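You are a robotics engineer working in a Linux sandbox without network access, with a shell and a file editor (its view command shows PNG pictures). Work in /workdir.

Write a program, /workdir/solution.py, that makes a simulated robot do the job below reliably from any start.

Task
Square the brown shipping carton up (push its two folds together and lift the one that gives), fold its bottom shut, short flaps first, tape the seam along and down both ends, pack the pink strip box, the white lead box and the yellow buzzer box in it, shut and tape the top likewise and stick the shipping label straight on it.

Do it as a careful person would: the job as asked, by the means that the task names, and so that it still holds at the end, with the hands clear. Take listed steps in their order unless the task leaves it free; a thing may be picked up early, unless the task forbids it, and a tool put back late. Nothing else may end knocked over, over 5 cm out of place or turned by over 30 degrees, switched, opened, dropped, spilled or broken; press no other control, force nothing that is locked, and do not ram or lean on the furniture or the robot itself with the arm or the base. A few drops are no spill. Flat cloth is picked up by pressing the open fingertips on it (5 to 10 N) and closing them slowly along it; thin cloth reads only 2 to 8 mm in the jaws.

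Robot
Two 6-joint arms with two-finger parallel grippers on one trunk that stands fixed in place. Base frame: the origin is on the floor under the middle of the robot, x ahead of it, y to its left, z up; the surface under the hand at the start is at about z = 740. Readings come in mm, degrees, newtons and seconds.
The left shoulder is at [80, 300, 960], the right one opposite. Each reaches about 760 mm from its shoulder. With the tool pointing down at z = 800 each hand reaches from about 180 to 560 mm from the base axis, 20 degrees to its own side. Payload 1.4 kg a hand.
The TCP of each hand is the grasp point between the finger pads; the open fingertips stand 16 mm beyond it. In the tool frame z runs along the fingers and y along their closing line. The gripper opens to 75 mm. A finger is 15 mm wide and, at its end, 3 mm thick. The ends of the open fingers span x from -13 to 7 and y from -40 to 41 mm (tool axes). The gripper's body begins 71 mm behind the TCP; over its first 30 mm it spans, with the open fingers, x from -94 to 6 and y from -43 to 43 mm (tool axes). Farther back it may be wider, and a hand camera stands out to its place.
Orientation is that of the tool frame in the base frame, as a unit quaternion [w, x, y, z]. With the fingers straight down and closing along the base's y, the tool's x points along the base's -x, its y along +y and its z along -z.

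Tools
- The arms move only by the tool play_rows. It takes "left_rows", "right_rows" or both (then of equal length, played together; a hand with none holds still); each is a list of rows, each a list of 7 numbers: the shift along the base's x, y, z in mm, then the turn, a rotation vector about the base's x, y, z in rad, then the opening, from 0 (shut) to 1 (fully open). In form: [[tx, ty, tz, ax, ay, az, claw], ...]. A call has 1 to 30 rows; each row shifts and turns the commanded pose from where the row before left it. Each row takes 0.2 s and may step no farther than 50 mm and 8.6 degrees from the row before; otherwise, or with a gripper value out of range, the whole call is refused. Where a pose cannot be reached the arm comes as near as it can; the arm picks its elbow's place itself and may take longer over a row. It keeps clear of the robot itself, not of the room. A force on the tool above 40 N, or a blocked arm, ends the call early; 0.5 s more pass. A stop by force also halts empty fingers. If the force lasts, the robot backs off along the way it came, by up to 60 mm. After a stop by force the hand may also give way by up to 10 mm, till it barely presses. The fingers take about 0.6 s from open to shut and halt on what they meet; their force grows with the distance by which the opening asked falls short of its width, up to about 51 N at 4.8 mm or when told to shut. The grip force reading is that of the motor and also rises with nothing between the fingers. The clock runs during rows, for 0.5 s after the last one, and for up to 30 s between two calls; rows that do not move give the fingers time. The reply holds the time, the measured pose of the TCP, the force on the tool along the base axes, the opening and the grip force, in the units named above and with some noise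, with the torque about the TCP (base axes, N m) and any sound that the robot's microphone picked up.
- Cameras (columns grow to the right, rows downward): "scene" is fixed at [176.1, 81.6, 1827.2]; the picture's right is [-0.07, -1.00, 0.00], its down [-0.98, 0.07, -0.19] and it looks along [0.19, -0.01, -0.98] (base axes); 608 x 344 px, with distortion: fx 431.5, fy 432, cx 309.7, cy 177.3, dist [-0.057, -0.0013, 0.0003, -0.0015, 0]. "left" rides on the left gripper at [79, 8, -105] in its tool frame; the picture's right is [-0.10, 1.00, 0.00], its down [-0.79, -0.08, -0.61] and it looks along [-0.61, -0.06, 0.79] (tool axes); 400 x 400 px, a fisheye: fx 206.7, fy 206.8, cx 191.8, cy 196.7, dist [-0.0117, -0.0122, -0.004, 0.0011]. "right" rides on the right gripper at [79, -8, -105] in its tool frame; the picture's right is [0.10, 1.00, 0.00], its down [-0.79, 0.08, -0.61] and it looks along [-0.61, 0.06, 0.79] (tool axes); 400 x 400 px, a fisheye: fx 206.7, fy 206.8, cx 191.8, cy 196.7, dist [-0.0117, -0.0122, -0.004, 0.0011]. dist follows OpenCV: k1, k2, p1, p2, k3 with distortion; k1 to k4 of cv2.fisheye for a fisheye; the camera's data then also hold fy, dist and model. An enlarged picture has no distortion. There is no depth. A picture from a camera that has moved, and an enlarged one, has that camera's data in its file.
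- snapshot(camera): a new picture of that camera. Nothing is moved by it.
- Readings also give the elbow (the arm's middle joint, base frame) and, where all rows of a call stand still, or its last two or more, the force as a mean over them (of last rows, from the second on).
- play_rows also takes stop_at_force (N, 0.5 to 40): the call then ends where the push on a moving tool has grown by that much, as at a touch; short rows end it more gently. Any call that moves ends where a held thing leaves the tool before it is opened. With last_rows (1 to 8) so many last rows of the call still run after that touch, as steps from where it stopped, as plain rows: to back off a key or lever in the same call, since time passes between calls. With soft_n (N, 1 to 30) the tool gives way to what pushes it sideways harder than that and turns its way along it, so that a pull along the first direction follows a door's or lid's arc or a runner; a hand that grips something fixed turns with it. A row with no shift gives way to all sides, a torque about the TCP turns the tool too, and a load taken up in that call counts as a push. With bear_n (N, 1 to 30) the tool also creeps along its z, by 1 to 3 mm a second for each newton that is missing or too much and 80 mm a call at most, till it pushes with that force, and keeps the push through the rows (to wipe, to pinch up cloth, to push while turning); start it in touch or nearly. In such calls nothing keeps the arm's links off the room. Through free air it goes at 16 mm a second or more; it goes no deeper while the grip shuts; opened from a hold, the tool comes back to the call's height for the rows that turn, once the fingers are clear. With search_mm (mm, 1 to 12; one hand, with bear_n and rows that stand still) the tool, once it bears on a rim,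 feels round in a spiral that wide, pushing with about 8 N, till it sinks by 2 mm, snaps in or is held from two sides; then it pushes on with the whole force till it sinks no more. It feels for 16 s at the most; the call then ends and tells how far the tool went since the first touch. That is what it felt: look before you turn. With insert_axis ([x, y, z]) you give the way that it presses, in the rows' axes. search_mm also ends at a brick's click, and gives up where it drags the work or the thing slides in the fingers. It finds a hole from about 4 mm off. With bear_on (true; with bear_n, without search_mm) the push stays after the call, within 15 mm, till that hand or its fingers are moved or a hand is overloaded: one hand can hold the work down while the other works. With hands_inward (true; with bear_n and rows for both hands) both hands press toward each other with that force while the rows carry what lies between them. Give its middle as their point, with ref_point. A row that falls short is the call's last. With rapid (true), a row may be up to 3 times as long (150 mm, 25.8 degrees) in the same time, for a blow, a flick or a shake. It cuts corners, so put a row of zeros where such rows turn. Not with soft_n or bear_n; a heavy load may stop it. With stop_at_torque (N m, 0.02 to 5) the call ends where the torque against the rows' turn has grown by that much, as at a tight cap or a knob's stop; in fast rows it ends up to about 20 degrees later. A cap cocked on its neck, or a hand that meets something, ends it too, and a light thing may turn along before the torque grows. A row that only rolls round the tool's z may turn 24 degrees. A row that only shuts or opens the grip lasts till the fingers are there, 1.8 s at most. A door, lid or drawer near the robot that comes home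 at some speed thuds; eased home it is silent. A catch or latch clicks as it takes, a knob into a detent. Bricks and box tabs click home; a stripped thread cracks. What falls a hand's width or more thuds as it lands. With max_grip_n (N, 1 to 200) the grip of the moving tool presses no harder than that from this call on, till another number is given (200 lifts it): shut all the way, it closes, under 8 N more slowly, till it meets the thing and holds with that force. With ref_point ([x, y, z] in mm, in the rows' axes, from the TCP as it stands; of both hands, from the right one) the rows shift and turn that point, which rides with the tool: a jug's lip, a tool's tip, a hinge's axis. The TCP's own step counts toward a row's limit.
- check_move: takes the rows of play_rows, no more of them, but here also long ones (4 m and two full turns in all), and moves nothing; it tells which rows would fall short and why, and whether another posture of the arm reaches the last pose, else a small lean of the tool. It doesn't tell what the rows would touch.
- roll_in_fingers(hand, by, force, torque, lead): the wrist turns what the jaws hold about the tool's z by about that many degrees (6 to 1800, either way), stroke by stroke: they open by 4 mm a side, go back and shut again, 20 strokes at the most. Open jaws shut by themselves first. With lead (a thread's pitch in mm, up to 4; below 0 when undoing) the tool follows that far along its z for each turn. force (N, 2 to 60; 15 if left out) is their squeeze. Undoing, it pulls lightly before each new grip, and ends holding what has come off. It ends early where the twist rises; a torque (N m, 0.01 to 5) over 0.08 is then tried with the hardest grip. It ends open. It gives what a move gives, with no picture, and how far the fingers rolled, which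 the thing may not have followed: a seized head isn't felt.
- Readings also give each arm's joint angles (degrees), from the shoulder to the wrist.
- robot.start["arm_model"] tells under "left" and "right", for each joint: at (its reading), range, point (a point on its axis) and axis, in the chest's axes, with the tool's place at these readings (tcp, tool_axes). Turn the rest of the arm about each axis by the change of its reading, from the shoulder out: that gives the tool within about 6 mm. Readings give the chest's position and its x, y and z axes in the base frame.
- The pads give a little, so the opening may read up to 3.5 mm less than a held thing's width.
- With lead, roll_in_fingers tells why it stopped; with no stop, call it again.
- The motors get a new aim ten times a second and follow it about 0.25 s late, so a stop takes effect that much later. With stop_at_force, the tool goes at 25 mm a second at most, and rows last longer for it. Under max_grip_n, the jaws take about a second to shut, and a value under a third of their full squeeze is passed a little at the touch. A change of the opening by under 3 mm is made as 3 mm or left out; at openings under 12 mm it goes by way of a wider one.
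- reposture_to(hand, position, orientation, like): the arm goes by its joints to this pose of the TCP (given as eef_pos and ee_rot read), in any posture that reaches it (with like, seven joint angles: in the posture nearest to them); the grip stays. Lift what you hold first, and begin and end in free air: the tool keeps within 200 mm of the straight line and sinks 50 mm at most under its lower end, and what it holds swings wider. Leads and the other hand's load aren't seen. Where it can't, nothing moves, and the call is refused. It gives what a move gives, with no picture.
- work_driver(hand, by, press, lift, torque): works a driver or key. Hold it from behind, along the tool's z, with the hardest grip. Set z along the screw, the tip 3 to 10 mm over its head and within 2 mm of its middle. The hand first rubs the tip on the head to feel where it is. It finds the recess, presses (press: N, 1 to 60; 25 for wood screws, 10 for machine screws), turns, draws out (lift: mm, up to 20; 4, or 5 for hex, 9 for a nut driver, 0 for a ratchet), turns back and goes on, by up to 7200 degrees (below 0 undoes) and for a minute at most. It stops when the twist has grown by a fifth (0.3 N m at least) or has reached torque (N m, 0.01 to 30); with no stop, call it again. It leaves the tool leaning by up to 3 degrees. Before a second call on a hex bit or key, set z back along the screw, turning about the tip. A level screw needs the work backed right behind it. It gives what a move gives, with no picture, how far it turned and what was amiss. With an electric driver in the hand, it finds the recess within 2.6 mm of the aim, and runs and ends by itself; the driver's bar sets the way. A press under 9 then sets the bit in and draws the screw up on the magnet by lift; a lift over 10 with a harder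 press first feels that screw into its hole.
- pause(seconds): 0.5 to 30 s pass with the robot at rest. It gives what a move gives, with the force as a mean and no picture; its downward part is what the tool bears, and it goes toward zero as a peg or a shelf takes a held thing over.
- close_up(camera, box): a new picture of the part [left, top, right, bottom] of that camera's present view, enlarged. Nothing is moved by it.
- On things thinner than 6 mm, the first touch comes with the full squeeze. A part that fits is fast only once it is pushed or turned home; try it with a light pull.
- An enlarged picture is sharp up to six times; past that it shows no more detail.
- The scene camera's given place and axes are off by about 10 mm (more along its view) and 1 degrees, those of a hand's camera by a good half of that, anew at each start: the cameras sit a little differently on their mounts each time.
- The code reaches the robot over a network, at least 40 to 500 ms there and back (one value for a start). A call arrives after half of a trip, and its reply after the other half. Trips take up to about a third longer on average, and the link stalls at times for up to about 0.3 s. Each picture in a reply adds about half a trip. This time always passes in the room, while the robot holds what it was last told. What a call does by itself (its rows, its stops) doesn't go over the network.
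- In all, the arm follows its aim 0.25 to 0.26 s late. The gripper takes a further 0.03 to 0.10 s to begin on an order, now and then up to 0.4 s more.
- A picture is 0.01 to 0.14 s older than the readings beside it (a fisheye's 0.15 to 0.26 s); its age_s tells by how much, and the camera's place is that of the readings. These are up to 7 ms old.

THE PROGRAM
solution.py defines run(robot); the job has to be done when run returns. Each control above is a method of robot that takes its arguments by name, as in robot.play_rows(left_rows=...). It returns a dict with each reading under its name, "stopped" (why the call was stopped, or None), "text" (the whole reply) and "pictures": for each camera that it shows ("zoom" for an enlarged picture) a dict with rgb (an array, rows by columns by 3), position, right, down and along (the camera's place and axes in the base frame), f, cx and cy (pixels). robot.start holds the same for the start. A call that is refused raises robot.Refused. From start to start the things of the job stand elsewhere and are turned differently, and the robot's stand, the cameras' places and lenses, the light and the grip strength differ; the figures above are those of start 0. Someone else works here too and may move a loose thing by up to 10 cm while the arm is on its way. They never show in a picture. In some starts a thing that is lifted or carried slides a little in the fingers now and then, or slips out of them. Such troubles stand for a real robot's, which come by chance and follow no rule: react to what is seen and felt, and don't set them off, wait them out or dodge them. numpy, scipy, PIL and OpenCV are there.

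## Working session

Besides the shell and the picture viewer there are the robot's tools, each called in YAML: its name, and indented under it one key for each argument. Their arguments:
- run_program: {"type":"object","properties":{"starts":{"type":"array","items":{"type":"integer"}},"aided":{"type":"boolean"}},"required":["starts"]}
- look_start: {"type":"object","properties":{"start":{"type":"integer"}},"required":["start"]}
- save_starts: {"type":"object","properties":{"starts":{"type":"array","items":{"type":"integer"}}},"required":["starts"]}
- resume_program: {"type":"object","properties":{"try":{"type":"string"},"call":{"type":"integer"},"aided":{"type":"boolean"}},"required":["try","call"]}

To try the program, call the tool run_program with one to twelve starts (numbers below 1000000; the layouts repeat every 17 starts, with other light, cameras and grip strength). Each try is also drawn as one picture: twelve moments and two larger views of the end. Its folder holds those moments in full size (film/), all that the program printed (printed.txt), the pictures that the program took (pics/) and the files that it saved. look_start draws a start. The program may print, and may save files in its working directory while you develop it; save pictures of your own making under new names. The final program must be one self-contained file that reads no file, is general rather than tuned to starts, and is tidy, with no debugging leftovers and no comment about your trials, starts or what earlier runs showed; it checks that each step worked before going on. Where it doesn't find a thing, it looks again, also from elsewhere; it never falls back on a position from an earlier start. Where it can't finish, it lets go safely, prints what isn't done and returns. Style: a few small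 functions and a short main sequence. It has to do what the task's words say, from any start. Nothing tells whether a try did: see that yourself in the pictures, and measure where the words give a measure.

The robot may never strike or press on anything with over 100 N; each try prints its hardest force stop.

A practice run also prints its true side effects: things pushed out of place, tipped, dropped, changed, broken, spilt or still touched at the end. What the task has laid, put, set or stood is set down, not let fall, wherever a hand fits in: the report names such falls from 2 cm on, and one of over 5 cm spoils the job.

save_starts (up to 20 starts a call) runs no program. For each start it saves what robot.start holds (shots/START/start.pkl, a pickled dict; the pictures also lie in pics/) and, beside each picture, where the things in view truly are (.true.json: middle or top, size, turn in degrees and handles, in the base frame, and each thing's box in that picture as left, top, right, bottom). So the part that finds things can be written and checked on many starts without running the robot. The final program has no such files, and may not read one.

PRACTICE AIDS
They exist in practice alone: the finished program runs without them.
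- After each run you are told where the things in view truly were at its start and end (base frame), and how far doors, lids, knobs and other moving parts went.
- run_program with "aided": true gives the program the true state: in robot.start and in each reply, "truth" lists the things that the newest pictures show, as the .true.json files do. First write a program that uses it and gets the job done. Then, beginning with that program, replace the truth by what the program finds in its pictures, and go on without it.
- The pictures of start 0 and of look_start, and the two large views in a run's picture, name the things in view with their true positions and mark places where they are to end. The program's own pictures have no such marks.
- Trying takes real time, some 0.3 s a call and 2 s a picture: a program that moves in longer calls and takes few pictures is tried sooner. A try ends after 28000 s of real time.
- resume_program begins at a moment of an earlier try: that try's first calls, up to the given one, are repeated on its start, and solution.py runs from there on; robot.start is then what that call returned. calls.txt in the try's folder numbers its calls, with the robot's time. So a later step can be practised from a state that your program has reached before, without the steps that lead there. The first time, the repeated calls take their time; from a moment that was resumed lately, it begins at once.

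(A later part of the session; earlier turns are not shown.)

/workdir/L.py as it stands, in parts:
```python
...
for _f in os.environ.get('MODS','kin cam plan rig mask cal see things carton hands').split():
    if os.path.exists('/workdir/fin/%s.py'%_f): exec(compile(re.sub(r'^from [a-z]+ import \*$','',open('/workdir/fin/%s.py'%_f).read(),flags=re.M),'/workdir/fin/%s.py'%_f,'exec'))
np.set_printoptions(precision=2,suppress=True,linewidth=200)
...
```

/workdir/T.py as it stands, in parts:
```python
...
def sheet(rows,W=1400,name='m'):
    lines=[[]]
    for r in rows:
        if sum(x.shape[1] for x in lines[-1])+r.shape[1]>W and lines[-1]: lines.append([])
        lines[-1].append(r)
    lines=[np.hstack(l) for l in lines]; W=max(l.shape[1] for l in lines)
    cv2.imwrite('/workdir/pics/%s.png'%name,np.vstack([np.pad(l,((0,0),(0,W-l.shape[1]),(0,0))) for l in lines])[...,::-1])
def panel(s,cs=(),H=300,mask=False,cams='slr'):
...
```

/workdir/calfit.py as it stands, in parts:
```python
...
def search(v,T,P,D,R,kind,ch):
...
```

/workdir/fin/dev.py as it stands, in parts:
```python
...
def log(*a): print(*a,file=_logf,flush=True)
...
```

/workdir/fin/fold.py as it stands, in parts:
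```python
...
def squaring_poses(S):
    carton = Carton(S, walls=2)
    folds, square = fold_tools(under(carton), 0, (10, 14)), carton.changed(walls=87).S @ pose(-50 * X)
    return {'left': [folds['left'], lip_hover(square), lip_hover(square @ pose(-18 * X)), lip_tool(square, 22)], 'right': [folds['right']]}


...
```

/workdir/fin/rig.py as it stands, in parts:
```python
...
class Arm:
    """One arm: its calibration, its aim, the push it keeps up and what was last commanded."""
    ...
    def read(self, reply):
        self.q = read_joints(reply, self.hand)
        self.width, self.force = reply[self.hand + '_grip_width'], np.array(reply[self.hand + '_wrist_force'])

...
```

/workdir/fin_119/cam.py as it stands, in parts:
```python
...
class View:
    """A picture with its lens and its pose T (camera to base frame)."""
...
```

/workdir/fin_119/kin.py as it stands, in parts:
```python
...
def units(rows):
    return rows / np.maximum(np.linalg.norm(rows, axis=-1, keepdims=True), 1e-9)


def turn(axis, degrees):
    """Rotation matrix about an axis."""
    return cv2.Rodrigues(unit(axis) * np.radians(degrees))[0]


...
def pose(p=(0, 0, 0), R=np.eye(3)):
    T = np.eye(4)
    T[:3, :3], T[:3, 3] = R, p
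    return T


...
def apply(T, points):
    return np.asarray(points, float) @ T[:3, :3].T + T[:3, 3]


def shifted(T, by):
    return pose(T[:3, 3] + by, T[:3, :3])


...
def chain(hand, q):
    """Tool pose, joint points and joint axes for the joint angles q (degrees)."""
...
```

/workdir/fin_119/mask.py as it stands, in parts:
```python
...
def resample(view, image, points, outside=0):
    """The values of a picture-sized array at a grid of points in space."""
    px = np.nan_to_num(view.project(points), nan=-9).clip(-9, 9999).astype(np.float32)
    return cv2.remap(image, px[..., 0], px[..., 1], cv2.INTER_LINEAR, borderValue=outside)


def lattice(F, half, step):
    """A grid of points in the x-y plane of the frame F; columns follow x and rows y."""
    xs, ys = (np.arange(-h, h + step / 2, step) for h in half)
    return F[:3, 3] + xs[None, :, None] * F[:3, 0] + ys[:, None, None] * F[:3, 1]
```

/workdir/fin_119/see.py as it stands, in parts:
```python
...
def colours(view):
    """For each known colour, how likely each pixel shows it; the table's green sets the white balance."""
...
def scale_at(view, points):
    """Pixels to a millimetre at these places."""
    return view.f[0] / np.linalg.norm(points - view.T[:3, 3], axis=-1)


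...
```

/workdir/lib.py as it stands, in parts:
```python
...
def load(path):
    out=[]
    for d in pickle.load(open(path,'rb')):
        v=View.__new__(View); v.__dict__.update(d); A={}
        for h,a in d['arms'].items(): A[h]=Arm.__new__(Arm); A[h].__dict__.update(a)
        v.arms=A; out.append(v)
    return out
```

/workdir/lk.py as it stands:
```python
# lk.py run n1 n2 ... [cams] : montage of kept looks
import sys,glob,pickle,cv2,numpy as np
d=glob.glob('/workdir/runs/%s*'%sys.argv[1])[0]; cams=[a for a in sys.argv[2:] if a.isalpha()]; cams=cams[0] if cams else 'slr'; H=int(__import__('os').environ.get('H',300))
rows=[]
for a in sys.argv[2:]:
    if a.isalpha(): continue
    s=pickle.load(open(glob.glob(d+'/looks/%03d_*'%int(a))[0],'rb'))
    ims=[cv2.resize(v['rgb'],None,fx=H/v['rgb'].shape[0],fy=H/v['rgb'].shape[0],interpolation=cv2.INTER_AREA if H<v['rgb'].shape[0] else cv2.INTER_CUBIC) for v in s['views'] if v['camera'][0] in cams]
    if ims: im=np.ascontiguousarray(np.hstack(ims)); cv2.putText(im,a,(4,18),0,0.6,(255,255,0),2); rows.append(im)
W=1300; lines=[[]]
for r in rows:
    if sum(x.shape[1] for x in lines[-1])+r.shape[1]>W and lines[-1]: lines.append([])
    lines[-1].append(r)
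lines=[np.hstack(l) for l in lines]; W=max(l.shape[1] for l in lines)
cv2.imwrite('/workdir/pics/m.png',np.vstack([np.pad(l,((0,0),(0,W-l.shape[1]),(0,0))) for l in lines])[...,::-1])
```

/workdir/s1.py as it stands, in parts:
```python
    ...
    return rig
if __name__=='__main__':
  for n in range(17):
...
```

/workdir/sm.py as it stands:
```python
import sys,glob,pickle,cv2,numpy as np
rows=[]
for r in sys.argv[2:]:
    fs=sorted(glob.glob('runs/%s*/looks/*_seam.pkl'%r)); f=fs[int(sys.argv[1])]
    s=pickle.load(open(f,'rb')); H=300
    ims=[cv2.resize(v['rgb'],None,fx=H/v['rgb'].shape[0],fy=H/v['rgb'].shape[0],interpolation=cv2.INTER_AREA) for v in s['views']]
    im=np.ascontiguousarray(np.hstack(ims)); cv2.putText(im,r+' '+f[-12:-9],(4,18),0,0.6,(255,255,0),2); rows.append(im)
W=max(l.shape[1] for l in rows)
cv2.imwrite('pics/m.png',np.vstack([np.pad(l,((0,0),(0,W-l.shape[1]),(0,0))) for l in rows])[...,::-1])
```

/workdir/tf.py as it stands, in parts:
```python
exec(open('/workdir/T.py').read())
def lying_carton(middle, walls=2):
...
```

```bash
cd /workdir; cat > s8.py <<'E'
exec(open('/workdir/L.py').read())
np.set_printoptions(precision=0,suppress=True,linewidth=200)
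for r in sys.argv[1:]:
  n=0; print(r)
  for l in open('runs/%s/trace.txt'%r):
    if 'push_to' in l or 'move<push_folds' in l:
        m=re.search(r'\| r q \[([^]]*)\] trail \[([^]]*)\]',l)
        if not m: continue
        q,t=(np.array(x.split(),float) for x in m.groups()); A,B=chain('right',q)[0],chain('right',q+t)[0]
        print(' ',l.split()[0],'tcp',A[:3,3],'cam',apply(A,(79,-8,-105)),'cmd cam',apply(B,(79,-8,-105)),'trail',t); n+=1
        if n>7: break
E
python3 s8.py 119_start32 119_start33
```

```text
119_start32
  165 tcp [ 282. -260.  778.] cam [ 186. -305.  856.] cmd cam [ 185. -301.  844.] trail [ 1.  3.  1. -4. -1.  1.]
  169 tcp [ 284. -258.  769.] cam [ 189. -303.  847.] cmd cam [ 183. -300.  831.] trail [ 1.  4.  1. -5. -0.  1.]
  170 tcp [ 284. -258.  769.] cam [ 189. -303.  847.] cmd cam [ 183. -300.  831.] trail [ 1.  4.  1. -5. -0.  1.]
  176 tcp [ 284. -258.  768.] cam [ 189. -303.  847.] cmd cam [ 184. -272.  836.] trail [ 7.  2.  3. -8.  2.  8.]
  177 tcp [ 284. -258.  768.] cam [ 189. -303.  847.] cmd cam [ 184. -272.  836.] trail [ 7.  2.  3. -8.  2.  8.]
  181 tcp [ 284. -258.  768.] cam [ 189. -303.  847.] cmd cam [ 180. -254.  863.] trail [ 8.  1.  2. -3. 20.  9.]
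  182 tcp [ 285. -248.  771.] cam [ 190. -296.  848.] cmd cam [ 180. -254.  863.] trail [ 7.  1.  2. -3. 18.  8.]
  192 tcp [ 272. -188.  815.] cam [ 183. -262.  877.] cmd cam [ 183. -254.  879.] trail [ 2. -0.  1. -2.  2.  2.]
119_start33
  239 tcp [ 380. -273.  770.] cam [ 296. -336.  850.] cmd cam [ 295. -333.  843.] trail [ 0.  1.  0. -1. -1.  1.]
  243 tcp [ 384. -273.  760.] cam [ 299. -335.  839.] cmd cam [ 294. -334.  827.] trail [ 0.  2.  1. -2. -1.  0.]
  244 tcp [ 382. -263.  759.] cam [ 296. -323.  838.] cmd cam [ 290. -300.  838.] trail [ 3.  1.  1. -0.  3.  3.]
  245 tcp [ 371. -239.  770.] cam [ 292. -308.  849.] cmd cam [ 274. -264.  864.] trail [ 5.  2.  1.  4. 16.  5.]
  246 tcp [ 366. -238.  778.] cam [ 288. -308.  859.] cmd cam [ 277. -268.  884.] trail [ 4. -1.  1.  4. 17.  4.]
  247 tcp [ 363. -237.  790.] cam [ 286. -306.  872.] cmd cam [ 280. -269.  893.] trail [ 4. -1.  0.  3. 15.  4.]
  248 tcp [ 366. -236.  802.] cam [ 289. -305.  883.] cmd cam [ 286. -277.  899.] trail [ 3. -2.  1.  1. 11.  3.]
  249 tcp [ 369. -234.  817.] cam [ 291. -303.  898.] cmd cam [ 290. -280.  911.] trail [ 2. -1.  0.  0.  9.  3.]
```

```bash
cd /workdir; python3 - <<'E'
def sub(f,a,b,n=1):
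    t=open(f).read(); assert t.count(a)>=1,(f,a); assert n!=1 or t.count(a)==1,(f,a,t.count(a)); open(f,'w').write(t.replace(a,b))
sub('fin/fold.py',"'right': [folds['right']]}","'right': [folds['right'], shifted(folds['right'], -18 * X)]}")
E
cat > sub.py <<'E'
def sub(f,a,b,n=1):
    f='/workdir/fin/'+f+'.py'; t=open(f).read(); assert t.count(a)>=1,(f,a); assert n!=1 or t.count(a)==1,(f,a,t.count(a)); open(f,'w').write(t.replace(a,b))
def between(f,a,b,new):
    f='/workdir/fin/'+f+'.py'; t=open(f).read(); i=t.index(a); j=t.index(b,i+1) if b else len(t); open(f,'w').write(t[:i]+new+t[j:])
E
python3 dry.py 15 9 | grep -A3 "= erect" | grep site; H=260 python3 lk.py 119_start26 36 lr; python3 sm.py 0 119_start17 119_start26 119_start24
```

```text
site (-70, -20, 0) worth 0
```

View /workdir/pics/m.png

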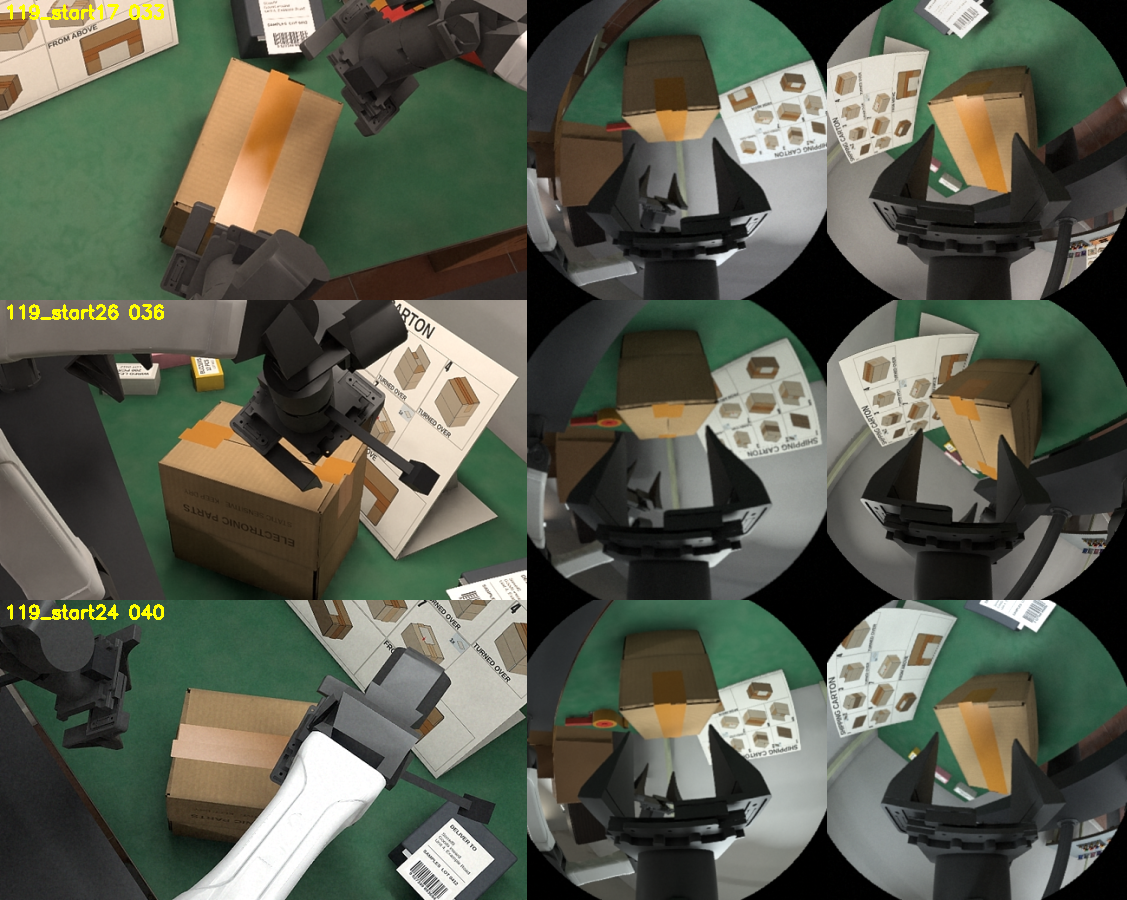

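```bash
cd /workdir; cat > v1.py <<'E'
exec(open('/workdir/T.py').read())
def loadlook(f):
    s=pickle.load(open(f,'rb')); V=[]
    for d in s['views']:
        v=View.__new__(View); v.__dict__.update(d); v.arms={}
        for h,a in d['arms'].items(): v.arms[h]=Arm.__new__(Arm); v.arms[h].__dict__.update(a)
        V.append(v)
    s['views']=V; s['name']=f.split('/')[-3].replace('_start','s')+'#'+f.split('/')[-1][:3]; return s
def faces(S):
    return [(S@pose((-114,0,-35),turn(Y,-90)),35),(S@pose((0,0,3)),112),(S@pose((114,0,-35),turn(Y,90)),35)]
def unfolded(v,S):
    colours(v); out=[]
    for F,h in faces(S):
        g=lattice(F,(h,70),2); facing=units(v.T[:3,3]-g)@F[:3,2]
        out.append(resample(v,v.rgb,g)*((facing>0.25)*(0.3+0.7*resample(v,v.free,g)))[...,None])
    return np.hstack(out).astype(np.uint8)
if __name__=='__main__':
  rows=[]
  for f in sorted(glob.glob('/workdir/runs/%s*/looks/*_seam.pkl'%sys.argv[1])):
    s=loadlook(f)
    if 'tape' not in s['step']: continue
    im=np.ascontiguousarray(np.hstack([unfolded(v,s['S']) for v in s['views']]+[np.zeros((71,185,3),np.uint8)]*(3-len(s['views'])))); cv2.putText(im,s['name'][3:],(0,10),0,0.35,(255,255,0),1); rows.append(im)
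  sheet(rows,1200)
E
python3 v1.py 119
```

```text
(no output)
```

View /workdir/pics/m.png

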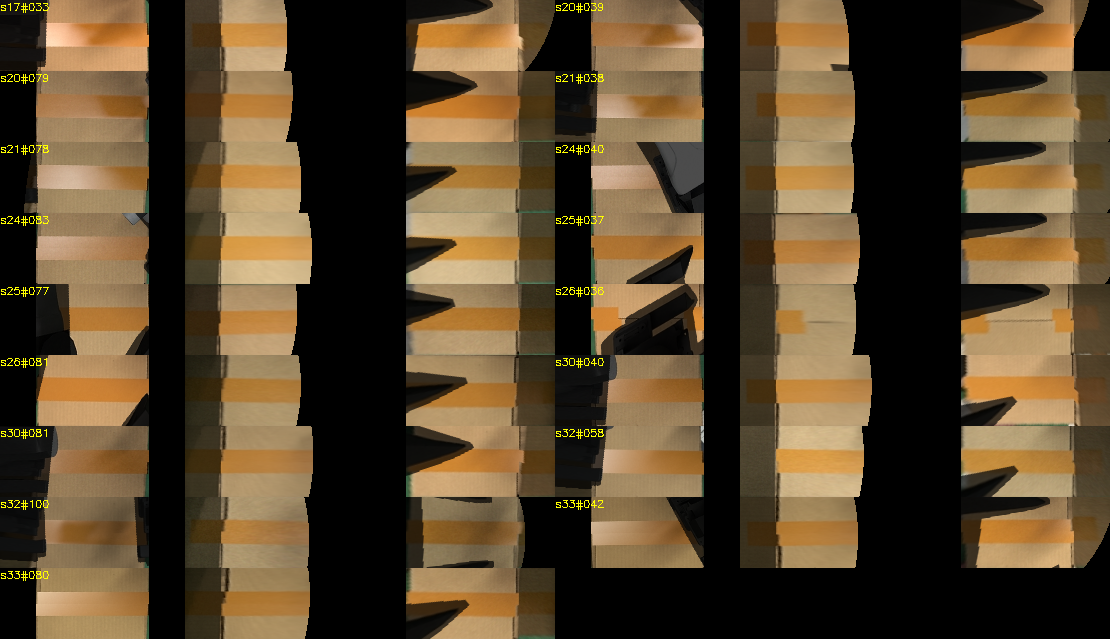

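```bash
cd /workdir; cat > v2.py <<'E'
exec(open("/workdir/v1.py").read().split("\nif __na"+"me__")[0])
def tape_contrast(view,F,half):
    colours(view)
    g=lattice(F,(half,48),4); seen=resample(view,view.free,g)*(units(view.T[:3,3]-g)@F[:3,2]>0.25)
    logs=100*np.log(resample(view,cv2.GaussianBlur(view.rgb.astype(np.float32),(0,0),1),g)+2); hue=logs[...,0]-logs[...,2]
    mid=np.median(hue[9:16],0); side=np.median(np.r_[hue[:4],hue[-4:]],0)
    return np.where(seen.min(0)>0.9,mid-side,np.nan)
for f in sorted(glob.glob('/workdir/runs/%s*/looks/*_seam.pkl'%sys.argv[1])):
    s=loadlook(f)
    if 'tape' not in s['step']: continue
    for v in s['views']:
        print(s['name'][3:],v.camera[0],' | '.join(' '.join('  .' if np.isnan(x) else '%3.0f'%x for x in tape_contrast(v,F,h)[1::(2 if h<50 else 5)]) for F,h in faces(s['S'])))
E
python3 v2.py 119; H=500 python3 lk.py 119_start32 58 lr
```

```text
s17#033 s   .   .   .   .   .   .   .   .   . |   . -27 -23 -13   5  41  89  91  88  71  62  85 |   .   .   .   .   .   .   .   .   .
s17#033 l   0  20  79  81  80  78  82  88  96 |  59  66  64  63  62  57  53   .   .   .   .   . |   .   .   .   .   .   .   .   .   .
s17#033 r   .   .   .   .   .   .   .   .   . |   .   .   .   .   .   .   .   .  66  52  26  -3 |  43  40  38  38   .   .   .   .   .
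s20#039 s   .   .   .   .   .   .   .   .   . |  39  41  38  35  36  45  83  88  75  21   .   . |   .   .   .   .   .   .   .   .   .
s20#039 l  -1  19  98  98  94  93  95  97 100 |  58  63  60  57  53  49  46   .   .   .   .   . |   .   .   .   .   .   .   .   .   .
s20#039 r   .   .   .   .   .   .   .   .   . |   .   .   .   .   .   .   .   .   .  68  53  19 |   .   .   .   .   .   .   .   .   .
s20#079 s   .   .   .   .   .   .   .   .   . |  32  27  23  21  18  19  34  88  93  93  93  65 |   .   .   .   .   .   .   .   .   .
s20#079 l  77  77  71  69  68  69  69  68  75 |  60  66  63  61  60  57  55   .   .   .   .   . |   .   .   .   .   .   .   .   .   .
s20#079 r   .   .   .   .   .   .   .   .   . |   .   .   .   .   .   .   .  84  81  76  70  51 |  84  67  66  65  64  61  64  72  72
s21#038 s   .   .   .   .   .   .   .   .   . |   . -12 -12  -5  18  55  86  87  83  49  45  68 |   .   .   .   .   .   .   .   .   .
s21#038 l   0  -2  -1   1  80  89  90  94  97 |  56  57  53  52  47  45  42  38   .   .   .   . |   .   .   .   .   .   .   .   .   .
s21#038 r   .   .   .   .   .   .   .   .   . |   .   .   .   .   .   .   .   .   .  63  49  27 |  20  66  66  61  59  59  57  37   9
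s21#078 s   .   .   .   .   .   .   .   .   . |  -3 -13 -19 -20 -18 -12  -1  14  40  75  85 114 |   .   .   .   .   .   .   .   .   .
s21#078 l  87  91  87  87  91  91  93  93  99 |  59  62  58  56  54  51  48  44   .   .   .   . |   .   .   .   .   .   .   .   .   .
s21#078 r   .   .   .   .   .   .   .   .   . |   .   .   .   .   .  73  73  74  75  75  72  59 |  95  87  82  83  82  80  82  86  86
s24#040 s   .   .   .   .   .   .   .   .   . | -11 -18 -19 -15 -10   .   .   .   .   .   .   . |   .   .   .   .   .   .   .   .   .
s24#040 l   1  53  76  79  75  74  76  76  96 |  68  64  62  59  55  51  48  45   .   .   .   . |   .   .   .   .   .   .   .   .   .
s24#040 r   .   .   .   .   .   .   .   .   . |   .   .   .   .   .   .   .   .  61  50  33  17 |  46  55  54  53  54  51  36  13   1
s24#083 s   .   .   .   .   .   .   .   .   . |  -6 -13 -10  -8  -2   3  11  17  24  28  35   . |   .   .   .   .   .   .   .   .   .
s24#083 l  74  73  76  78  76  76  77  77  94 |  61  68  65  62  59  56  53  52  48   .   .   . |   .   .   .   .   .   .   .   .   .
s24#083 r   .   .   .   .   .   .   .   .   . |   .   .   .   .   .  77  76  77  76  73  72  49 |  83  73  72  73  72  71  76  82  83
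s25#037 s   .   .   .   .   .   .   .   .   . | 115  72  71  70  69   .   .   .   .   .   .  71 |   .   .   .   .   .   .   .   .   .
s25#037 l  10  74  80  80  78  76  76  76  57 |  67  64  61  57  55  53  48  48   .   .   .   . |   .   .   .   .   .   .   .   .   .
s25#037 r   .   .   .   .   .   .   .   .   . |   .   .   .   .   .   .   .   .  79  73  62  25 |  47  64  63  57  57  57  53  32   7
s25#077 s   .   .   .   .   .   .   .   .   . |   .   .   .   .  71  72  71  70  69  69   .   . |   .   .   .   .   .   .   .   .   .
s25#077 l  75  71  77  74  74  72  70  65  57 |  66  66  64  63  61  57  54  53   .   .   .   . |   .   .   .   .   .   .   .   .   .
s25#077 r   .   .   .   .   .   .   .   .   . |   .   .   .   .   .  84  79  84  83  83  81  60 |  92  79  76  79  78  80  80  87  94
s26#036 s   .   .   .   .   .   .   .   .   . |  75   .   .   .   .   .   .   .   .   .   .   . |   .   .   .   .   .   .   .   .   .
s26#036 l  -1  -0  -1  -0  -2  -0  -0  -3   2 |  65  70  63   2  -1  -1  -1  -1   .   .   .   . |   .   .   .   .   .   .   .   .   .
s26#036 r   .   .   .   .   .   .   .   .   . |   .   .   .   .   .   .   .   .   .  49  73  43 |  24  23  22  20  19  18   3  -1  -1
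s26#081 s   .   .   .   .   .   .   .   .   . |   .  73  73  73  73  71  71  70  70  71   .   . |   .   .   .   .   .   .   .   .   .
s26#081 l  79  82  89  83  83  85  85  85  86 |  62  69  68  66  66  63  62  60   .   .   .   . |   .   .   .   .   .   .   .   .   .
s26#081 r   .   .   .   .   .   .   .   .   . |   .   .   .   .   .   .  77  76  76  72  70  58 |  44  40  47  50  49  62  93  97  94
s30#040 s   .   .   .   .   .   .   .   .   . |   .   .  32  18  29  40  55  63  77  83  80 109 |   .   .   .   .   .   .   .   .   .
s30#040 l   0  30  84  85  83  86  87  86 110 |  68  69  67  64  60  56  55  50  45  43   .   . |   .   .   .   .   .   .   .   .   .
s30#040 r   .   .   .   .   .   .   .   .   . |   .   .   .   .   .   .  74  73  71  70  67  65 |  48  39  34  31  31  30  26  23   4
s30#081 s   .   .   .   .   .   .   .   .   . |   .   .  15  23  32  44  63  73  75  74  70 113 |   .   .   .   .   .   .   .   .   .
s30#081 l  82  84  84  87  85  84  85  86  98 |  53  63  61  58  55  53  49  44  39   .   .   . |   .   .   .   .   .   .   .   .   .
s30#081 r   .   .   .   .   .   .   .   .   . |   .   .   .   .   .   .   .  76  70  61  47  29 |  21  77  83  81  79  77  77  76  78
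s32#058 s   .   .   .   .   .   .   .   .   . |   .   .  -6   5  16  30  50  62  72  81  84 120 |   .   .   .   .   .   .   .   .   .
s32#058 l  -0   2  -0  -1   0   2  -0  -0   0 |  47  71  66  65  65  62  62  59  54   .   .   . |   .   .   .   .   .   .   .   .   .
s32#058 r   .   .   .   .   .   .   .   .   . |   .   .   .   .   .   .  73  73  69  68  66  49 |  33  31  28  31  29  28  27   3  -1
s32#100 s   .   .   .   .   .   .   .   .   . |   .  13  29  82  83  75  50  54  53  46   .   . |   .   .   .   .   .   .   .   .   .
s32#100 l   2  74  84  87  84  86  89  88  90 |  61  61  58  53  48  46  42  35  31   .   .   . |   .   .   .   .   .   .   .   .   .
s32#100 r   .   .   .   .   .   .   .   .   . |   .   .  89  90  87  81  75  70  67  63  55  26 |  30   .   .   .   .   .   .   .   .
s33#042 s   .   .   .   .   .   .   .   .   . | -22 -19 -14  -7   0   9  20  34   .   .   .   . |   .   .   .   .   .   .   .   .   .
s33#042 l   1  13  72  73  76  79  81  82  89 |  52  67  63  60  56  51  47  44   .   .   .   . |   .   .   .   .   .   .   .   .   .
s33#042 r   .   .   .   .   .   .   .   .   . |   .   .   .   .   .   .   .   .  60  49  39  41 |  50  50  48  46  45   .   .   .   .
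s33#080 s   .   .   .   .   .   .   .   .   . | -16 -15  -9  -3   4  10  14  20  28  39  46  90 |   .   .   .   .   .   .   .   .   .
s33#080 l  92  92  83  80  82  78  71  72  65 |  50  69  64  62  60  58  56  55  50   .   .   . |   .   .   .   .   .   .   .   .   .
s33#080 r   .   .   .   .   .   .   .   .   . |   .   .   .   .   .   .   .  74  72  72  71  56 |  64  66  68  65  68  68  81  87  81
```

View /workdir/pics/m.png

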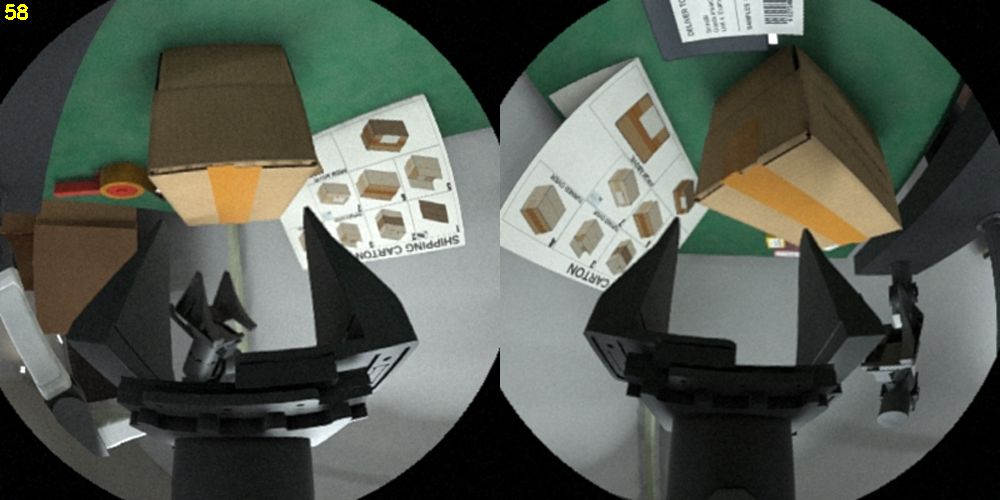

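```bash
cd /workdir; ls pics | head -50; cat > v3.py <<'E'
exec(open("/workdir/v1.py").read().split("\nif __na"+"me__")[0])
best=[]
for f in sorted(glob.glob('/workdir/runs/119_start2[56]/looks/*.pkl'))[::2]:
    s=loadlook(f)
    if 'blocks' not in s: continue
    F=s['blocks']['leaflet'][0]@pose((-100,0,0))@pose(R=np.column_stack([-Y,-Z,X]))
    for v in s['views']:
        colours(v); g=lattice(F,(220,150),10); w=(resample(v,v.free,g)*scale_at(v,g)**2*np.abs(units(v.T[:3,3]-g)@F[:3,2])).mean()
        best.append((w,f,resample(v,v.rgb,lattice(F,(240,190),0.4))))
        best=sorted(best,key=lambda b:-b[0])[:2]
print([b[:2] for b in best]); cv2.imwrite('pics/m.png',best[0][2][...,::-1])
E
python3 v3.py
```

```text
a.png
all_a.png
all_b.png
lay.png
layouts.png
m.png
m1.png
[(np.float64(0.40917883059213667), '/workdir/runs/119_start26/looks/039_carton.pkl'), (np.float64(0.35188771754446835), '/workdir/runs/119_start26/looks/029_carton.pkl')]
```

View /workdir/pics/m.png

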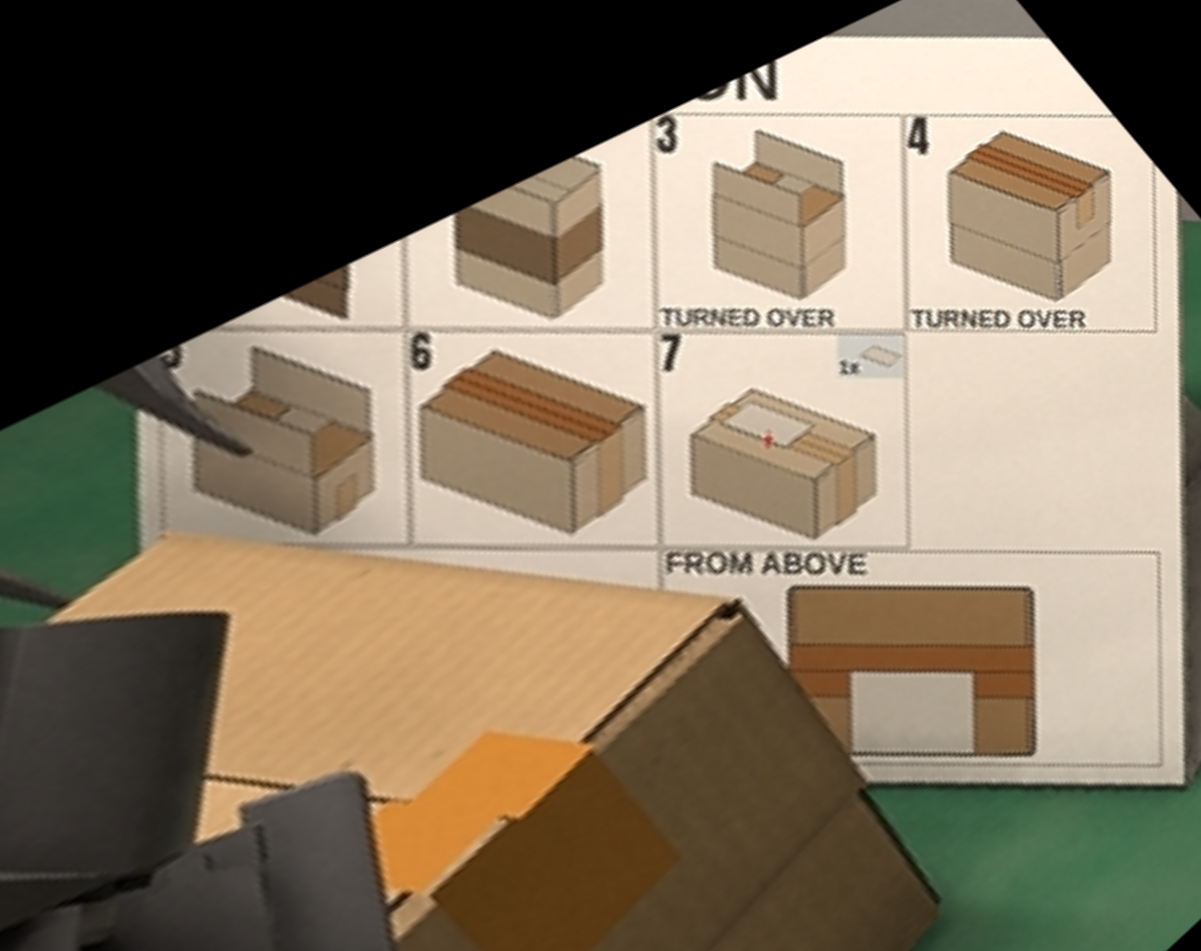

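```bash
cd /workdir; cat > v4.py <<'E'
exec(open("/workdir/v1.py").read().split("\nif __na"+"me__")[0])
rows=[]
for r in sys.argv[1:]:
  fs=sorted(glob.glob('/workdir/runs/%s/looks/*_label_over.pkl'%r)); n=int(fs[0].split('/')[-1][:3])
  for k in (n-1,n+2):
    s=loadlook(glob.glob('/workdir/runs/%s/looks/%03d_*'%(r,k))[0]); rows.append(panel(s,H=200))
sheet(rows,1550)
E
python3 v4.py 119_start20 119_start21 119_start24 119_start25 119_start30; grep -h "^     label" runs/119_start*/log.txt | grep end
```

```text
     label end (array([ -8., -34.,   2.]), 'yaw', np.float64(90.81014873921109), 'tilt', 0) w 75.0
     label end (array([ -5., -34.,   2.]), 'yaw', np.float64(89.30401625071839), 'tilt', 0) w 74.9
     label end (array([  0., -33.,   3.]), 'yaw', np.float64(89.20981347451391), 'tilt', 0) w 74.7
     label end (array([ -5., -28.,   2.]), 'yaw', np.float64(85.77473617489532), 'tilt', 0) w 74.9
     label end (array([ -7., -28.,   2.]), 'yaw', np.float64(85.91216996462484), 'tilt', 0) w 74.9
     label end (array([ -5., -37.,   3.]), 'yaw', np.float64(89.49062264744077), 'tilt', 0) w 74.7
     label end (array([  6., -40.,   2.]), 'yaw', np.float64(94.18340871998271), 'tilt', 0) w 75.0
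     label end (array([  2., -34.,   3.]), 'yaw', np.float64(88.15576280904543), 'tilt', 0) w 75.1
```

View /workdir/pics/m.png

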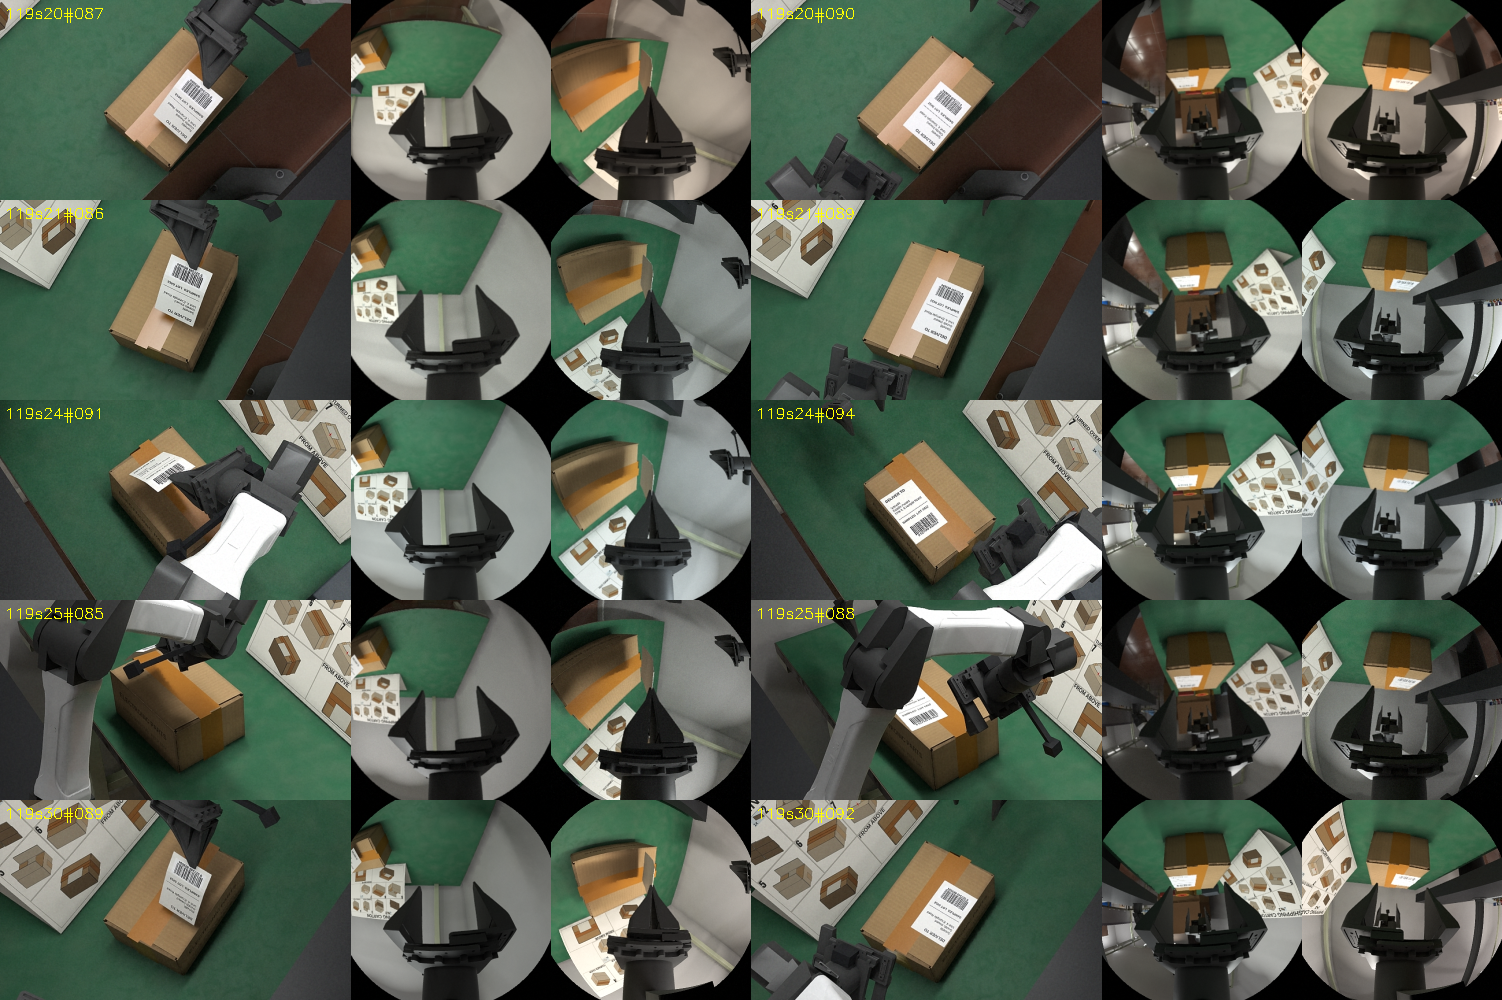

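```bash
cd /workdir; for d in runs/11[4-9]_start*; do grep -q "label end" $d/log.txt && { echo $d; sed -n '/== 11/,$p' $d/log.txt | grep -E "label|site" | grep -v score | sed 's/np.float64//g; s/array//' | cut -c1-120; }; done
```

```text
runs/117_start5
site (20, -20, -5) worth 10
site (0, 0, 0) worth 10
== 14 stick_label call 903 t1071
label grip (0, 30) 10
site (0, 0, 0) worth 10
   #76 t1106 label [ 552. -448.] -6 err [-2.   2.3] -0.1 ['s', 'r']
     label up (([458.,  62.,  64.]), 'yaw', (-10.910748249441227), 'tilt', 36) w 0.0
     label over (([-13., -36.,  82.]), 'yaw', (88.81758781503052), 'tilt', 45) w 0.0
     label end (([ -0., -36.,   3.]), 'yaw', (89.81758781503052), 'tilt', 0) w 74.9
runs/119_start20
== 11 stick_label call 945 t1148
label grip (0, 30) 10
site (10, 0, 0) worth 10
   #85 t1183 label [ 692. -295.] -6 err [-5.2  2. ] 0.3 ['s', 'r']
     label up (([320., 219.,  61.]), 'yaw', (-9.008229883417712), 'tilt', 36) w 0.0
     label over (([-19., -31.,  74.]), 'yaw', (89.81014873921109), 'tilt', 45) w 0.0
     label end (([ -8., -34.,   2.]), 'yaw', (90.81014873921109), 'tilt', 0) w 75.0
runs/119_start21
== 11 stick_label call 962 t1479
label grip (0, 38) 9.646552797112804
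site (0, 0, 0) worth 10
   #84 t1531 label [ 497. -332.] -10 err [0.5 2.5] -0.2 ['s', 'r']
     label up (([345.,  15.,  67.]), 'yaw', (-16.42482860247479), 'tilt', 42) w 0.0
     label over (([-14., -29.,  78.]), 'yaw', (87.30401625071839), 'tilt', 51) w 0.0
     label end (([ -5., -34.,   2.]), 'yaw', (89.30401625071839), 'tilt', 0) w 74.9
runs/119_start24
== 11 stick_label call 960 t1498
label grip (0, 30) 10
site (0, 0, 0) worth 10
   #89 t1545 label [ 524. -335.] 6 err [ 1.4 -0.6] 0.4 ['s', 'r']
     label up (([351.,  50.,  71.]), 'yaw', (2.746587082615619), 'tilt', 36) w 0.3
     label over (([-15., -29.,  86.]), 'yaw', (88.20981347451391), 'tilt', 44) w 0.3
     label end (([  0., -33.,   3.]), 'yaw', (89.20981347451391), 'tilt', 0) w 74.7
runs/119_start25
== 11 stick_label call 926 t1095
label grip (-10, 30) 10
site (0, 0, 0) worth 10
   #83 t1130 label [ 665. -398.] 7 err [-4.2  0.5] -0.1 ['s', 'r']
     label up (([420., 191.,  60.]), 'yaw', (-0.5612235531444014), 'tilt', 37) w 0.1
     label over (([-18., -29.,  81.]), 'yaw', (85.77473617489532), 'tilt', 44) w 0.1
     label end (([ -5., -28.,   2.]), 'yaw', (85.77473617489532), 'tilt', 0) w 74.9
runs/119_start26
== 11 stick_label call 1886 t2854
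label grip (-20, 30) 9.34403857875905
site (-20, 0, 10) worth 10
   #85 t2916 label [ 561. -332.] -3 err [-4.2  6.3] 0.8 ['s', 'r']
     label up (([372.,  44.,  69.]), 'yaw', (-19.93679530515024), 'tilt', 36) w 0.3
     label over (([-17., -33.,  81.]), 'yaw', (84.91216996462484), 'tilt', 44) w 0.3
     label end (([ -7., -28.,   2.]), 'yaw', (85.91216996462484), 'tilt', 0) w 74.9
runs/119_start30
== 11 stick_label call 951 t1650
label grip (0, 46) 4.7528944522728125
site (0, 0, 0) worth 10
   #87 t1700 label [ 534. -406.] 25 err [-0.7 -2.3] -0.0 ['s', 'r']
     label up (([439.,  59.,  59.]), 'yaw', (21.15102095749134), 'tilt', 49) w 0.0
     label over (([-10., -37.,  71.]), 'yaw', (87.49062264744077), 'tilt', 58) w 0.0
     label end (([ -5., -37.,   3.]), 'yaw', (89.49062264744077), 'tilt', 0) w 74.7
runs/119_start32
== 11 stick_label call 1282 t1588
label grip (30, 30) 10
site (0, 0, -10) worth 10
   #106 t1665 label [ 460. -290.] 2 err [0.1 1.3] 1.1 ['s', 'r']
     label up (([300.,  35.,  72.]), 'yaw', (12.76866352840922), 'tilt', 36) w 0.2
     label over (([-11., -37.,  84.]), 'yaw', (95.18340871998271), 'tilt', 44) w 0.2
     label end (([  6., -40.,   2.]), 'yaw', (94.18340871998271), 'tilt', 0) w 75.0
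runs/119_start33
== 11 stick_label call 965 t1120
label grip (0, 30) 10
site (0, 0, 0) worth 10
   #86 t1155 label [ 478. -432.] 4 err [ 0.  -1.2] 0.7 ['s', 'r']
     label up (([448.,   4.,  67.]), 'yaw', (-0.09616286275296204), 'tilt', 36) w 0.4
     label over (([-12., -31.,  84.]), 'yaw', (87.15576280904543), 'tilt', 45) w 0.4
     label end (([  2., -34.,   3.]), 'yaw', (88.15576280904543), 'tilt', 0) w 75.1grep: runs/115_start0/log.txt: No such file or directory
```

```bash
cd /workdir; cat > v5.py <<'E'
exec(open("/workdir/v1.py").read().split("\nif __na"+"me__")[0])
rows=[]
for r in sys.argv[1:]:
  for f in sorted(glob.glob('/workdir/runs/%s/looks/*_label_up.pkl'%r)): rows.append(panel(loadlook(f),H=200,cams='r'))
  for f in sorted(glob.glob('/workdir/runs/%s/looks/*_packed.pkl'%r)):
    n=int(f.split('/')[-1][:3]); rows.append(panel(loadlook(glob.glob('/workdir/runs/%s/looks/%03d_*'%(r,n-1))[0]),H=200,cams='l'))
  rows.append(panel(loadlook(glob.glob('/workdir/runs/%s/looks/%03d_*'%(r,n-1))[0]),H=200,cams='sr'))
sheet(rows,1400)
E
python3 v5.py 119_start20 119_start24 119_start25 119_start26 119_start32; grep -h "^     boxes" runs/119_start2[045]/log.txt
```

```text
     boxes pink  [-392.   72.  -85.] -177 tilt 0 white [-54.  33. -77.] -90 tilt 0 yello [-301.  216.  -86.] -20 tilt 0
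     boxes pink  [-391.   75.  -85.] -177 tilt 0 white [-54.  34. -77.] -89 tilt 0 yello [ 61.  39. -79.] -84 tilt 0
     boxes pink  [ -2. -38. -78.] 92 tilt 0 white [-58.  34. -77.] -84 tilt 0 yello [ 59.  38. -79.] -84 tilt 0
     boxes pink  [-359.   42.  -85.] 0 tilt 0 white [-54.  39. -77.] 89 tilt 0
     boxes pink  [-360.   41.  -85.] 0 tilt 0 white [-54.  38. -77.] 89 tilt 0 yello [ 63.  44. -79.] 90 tilt 0
     boxes pink  [  2. -33. -78.] -90 tilt 0 white [-55.  40. -77.] 90 tilt 0 yello [ 63.  44. -79.] 90 tilt 0
     boxes pink  [-323.  -12.  -85.] 2 tilt 0 white [-44.  39. -77.] -91 tilt 0 yello [-361.  248.  -86.] 22 tilt 0
     boxes pink  [-335.  -12.  -85.] 2 tilt 0 white [-52.  39. -77.] -91 tilt 0 yello [ 59.  40. -79.] -87 tilt 0
     boxes pink  [ 10. -33. -78.] -89 tilt 0 white [-51.  42. -77.] -89 tilt 0 yello [ 62.  41. -79.] -89 tilt 0
```

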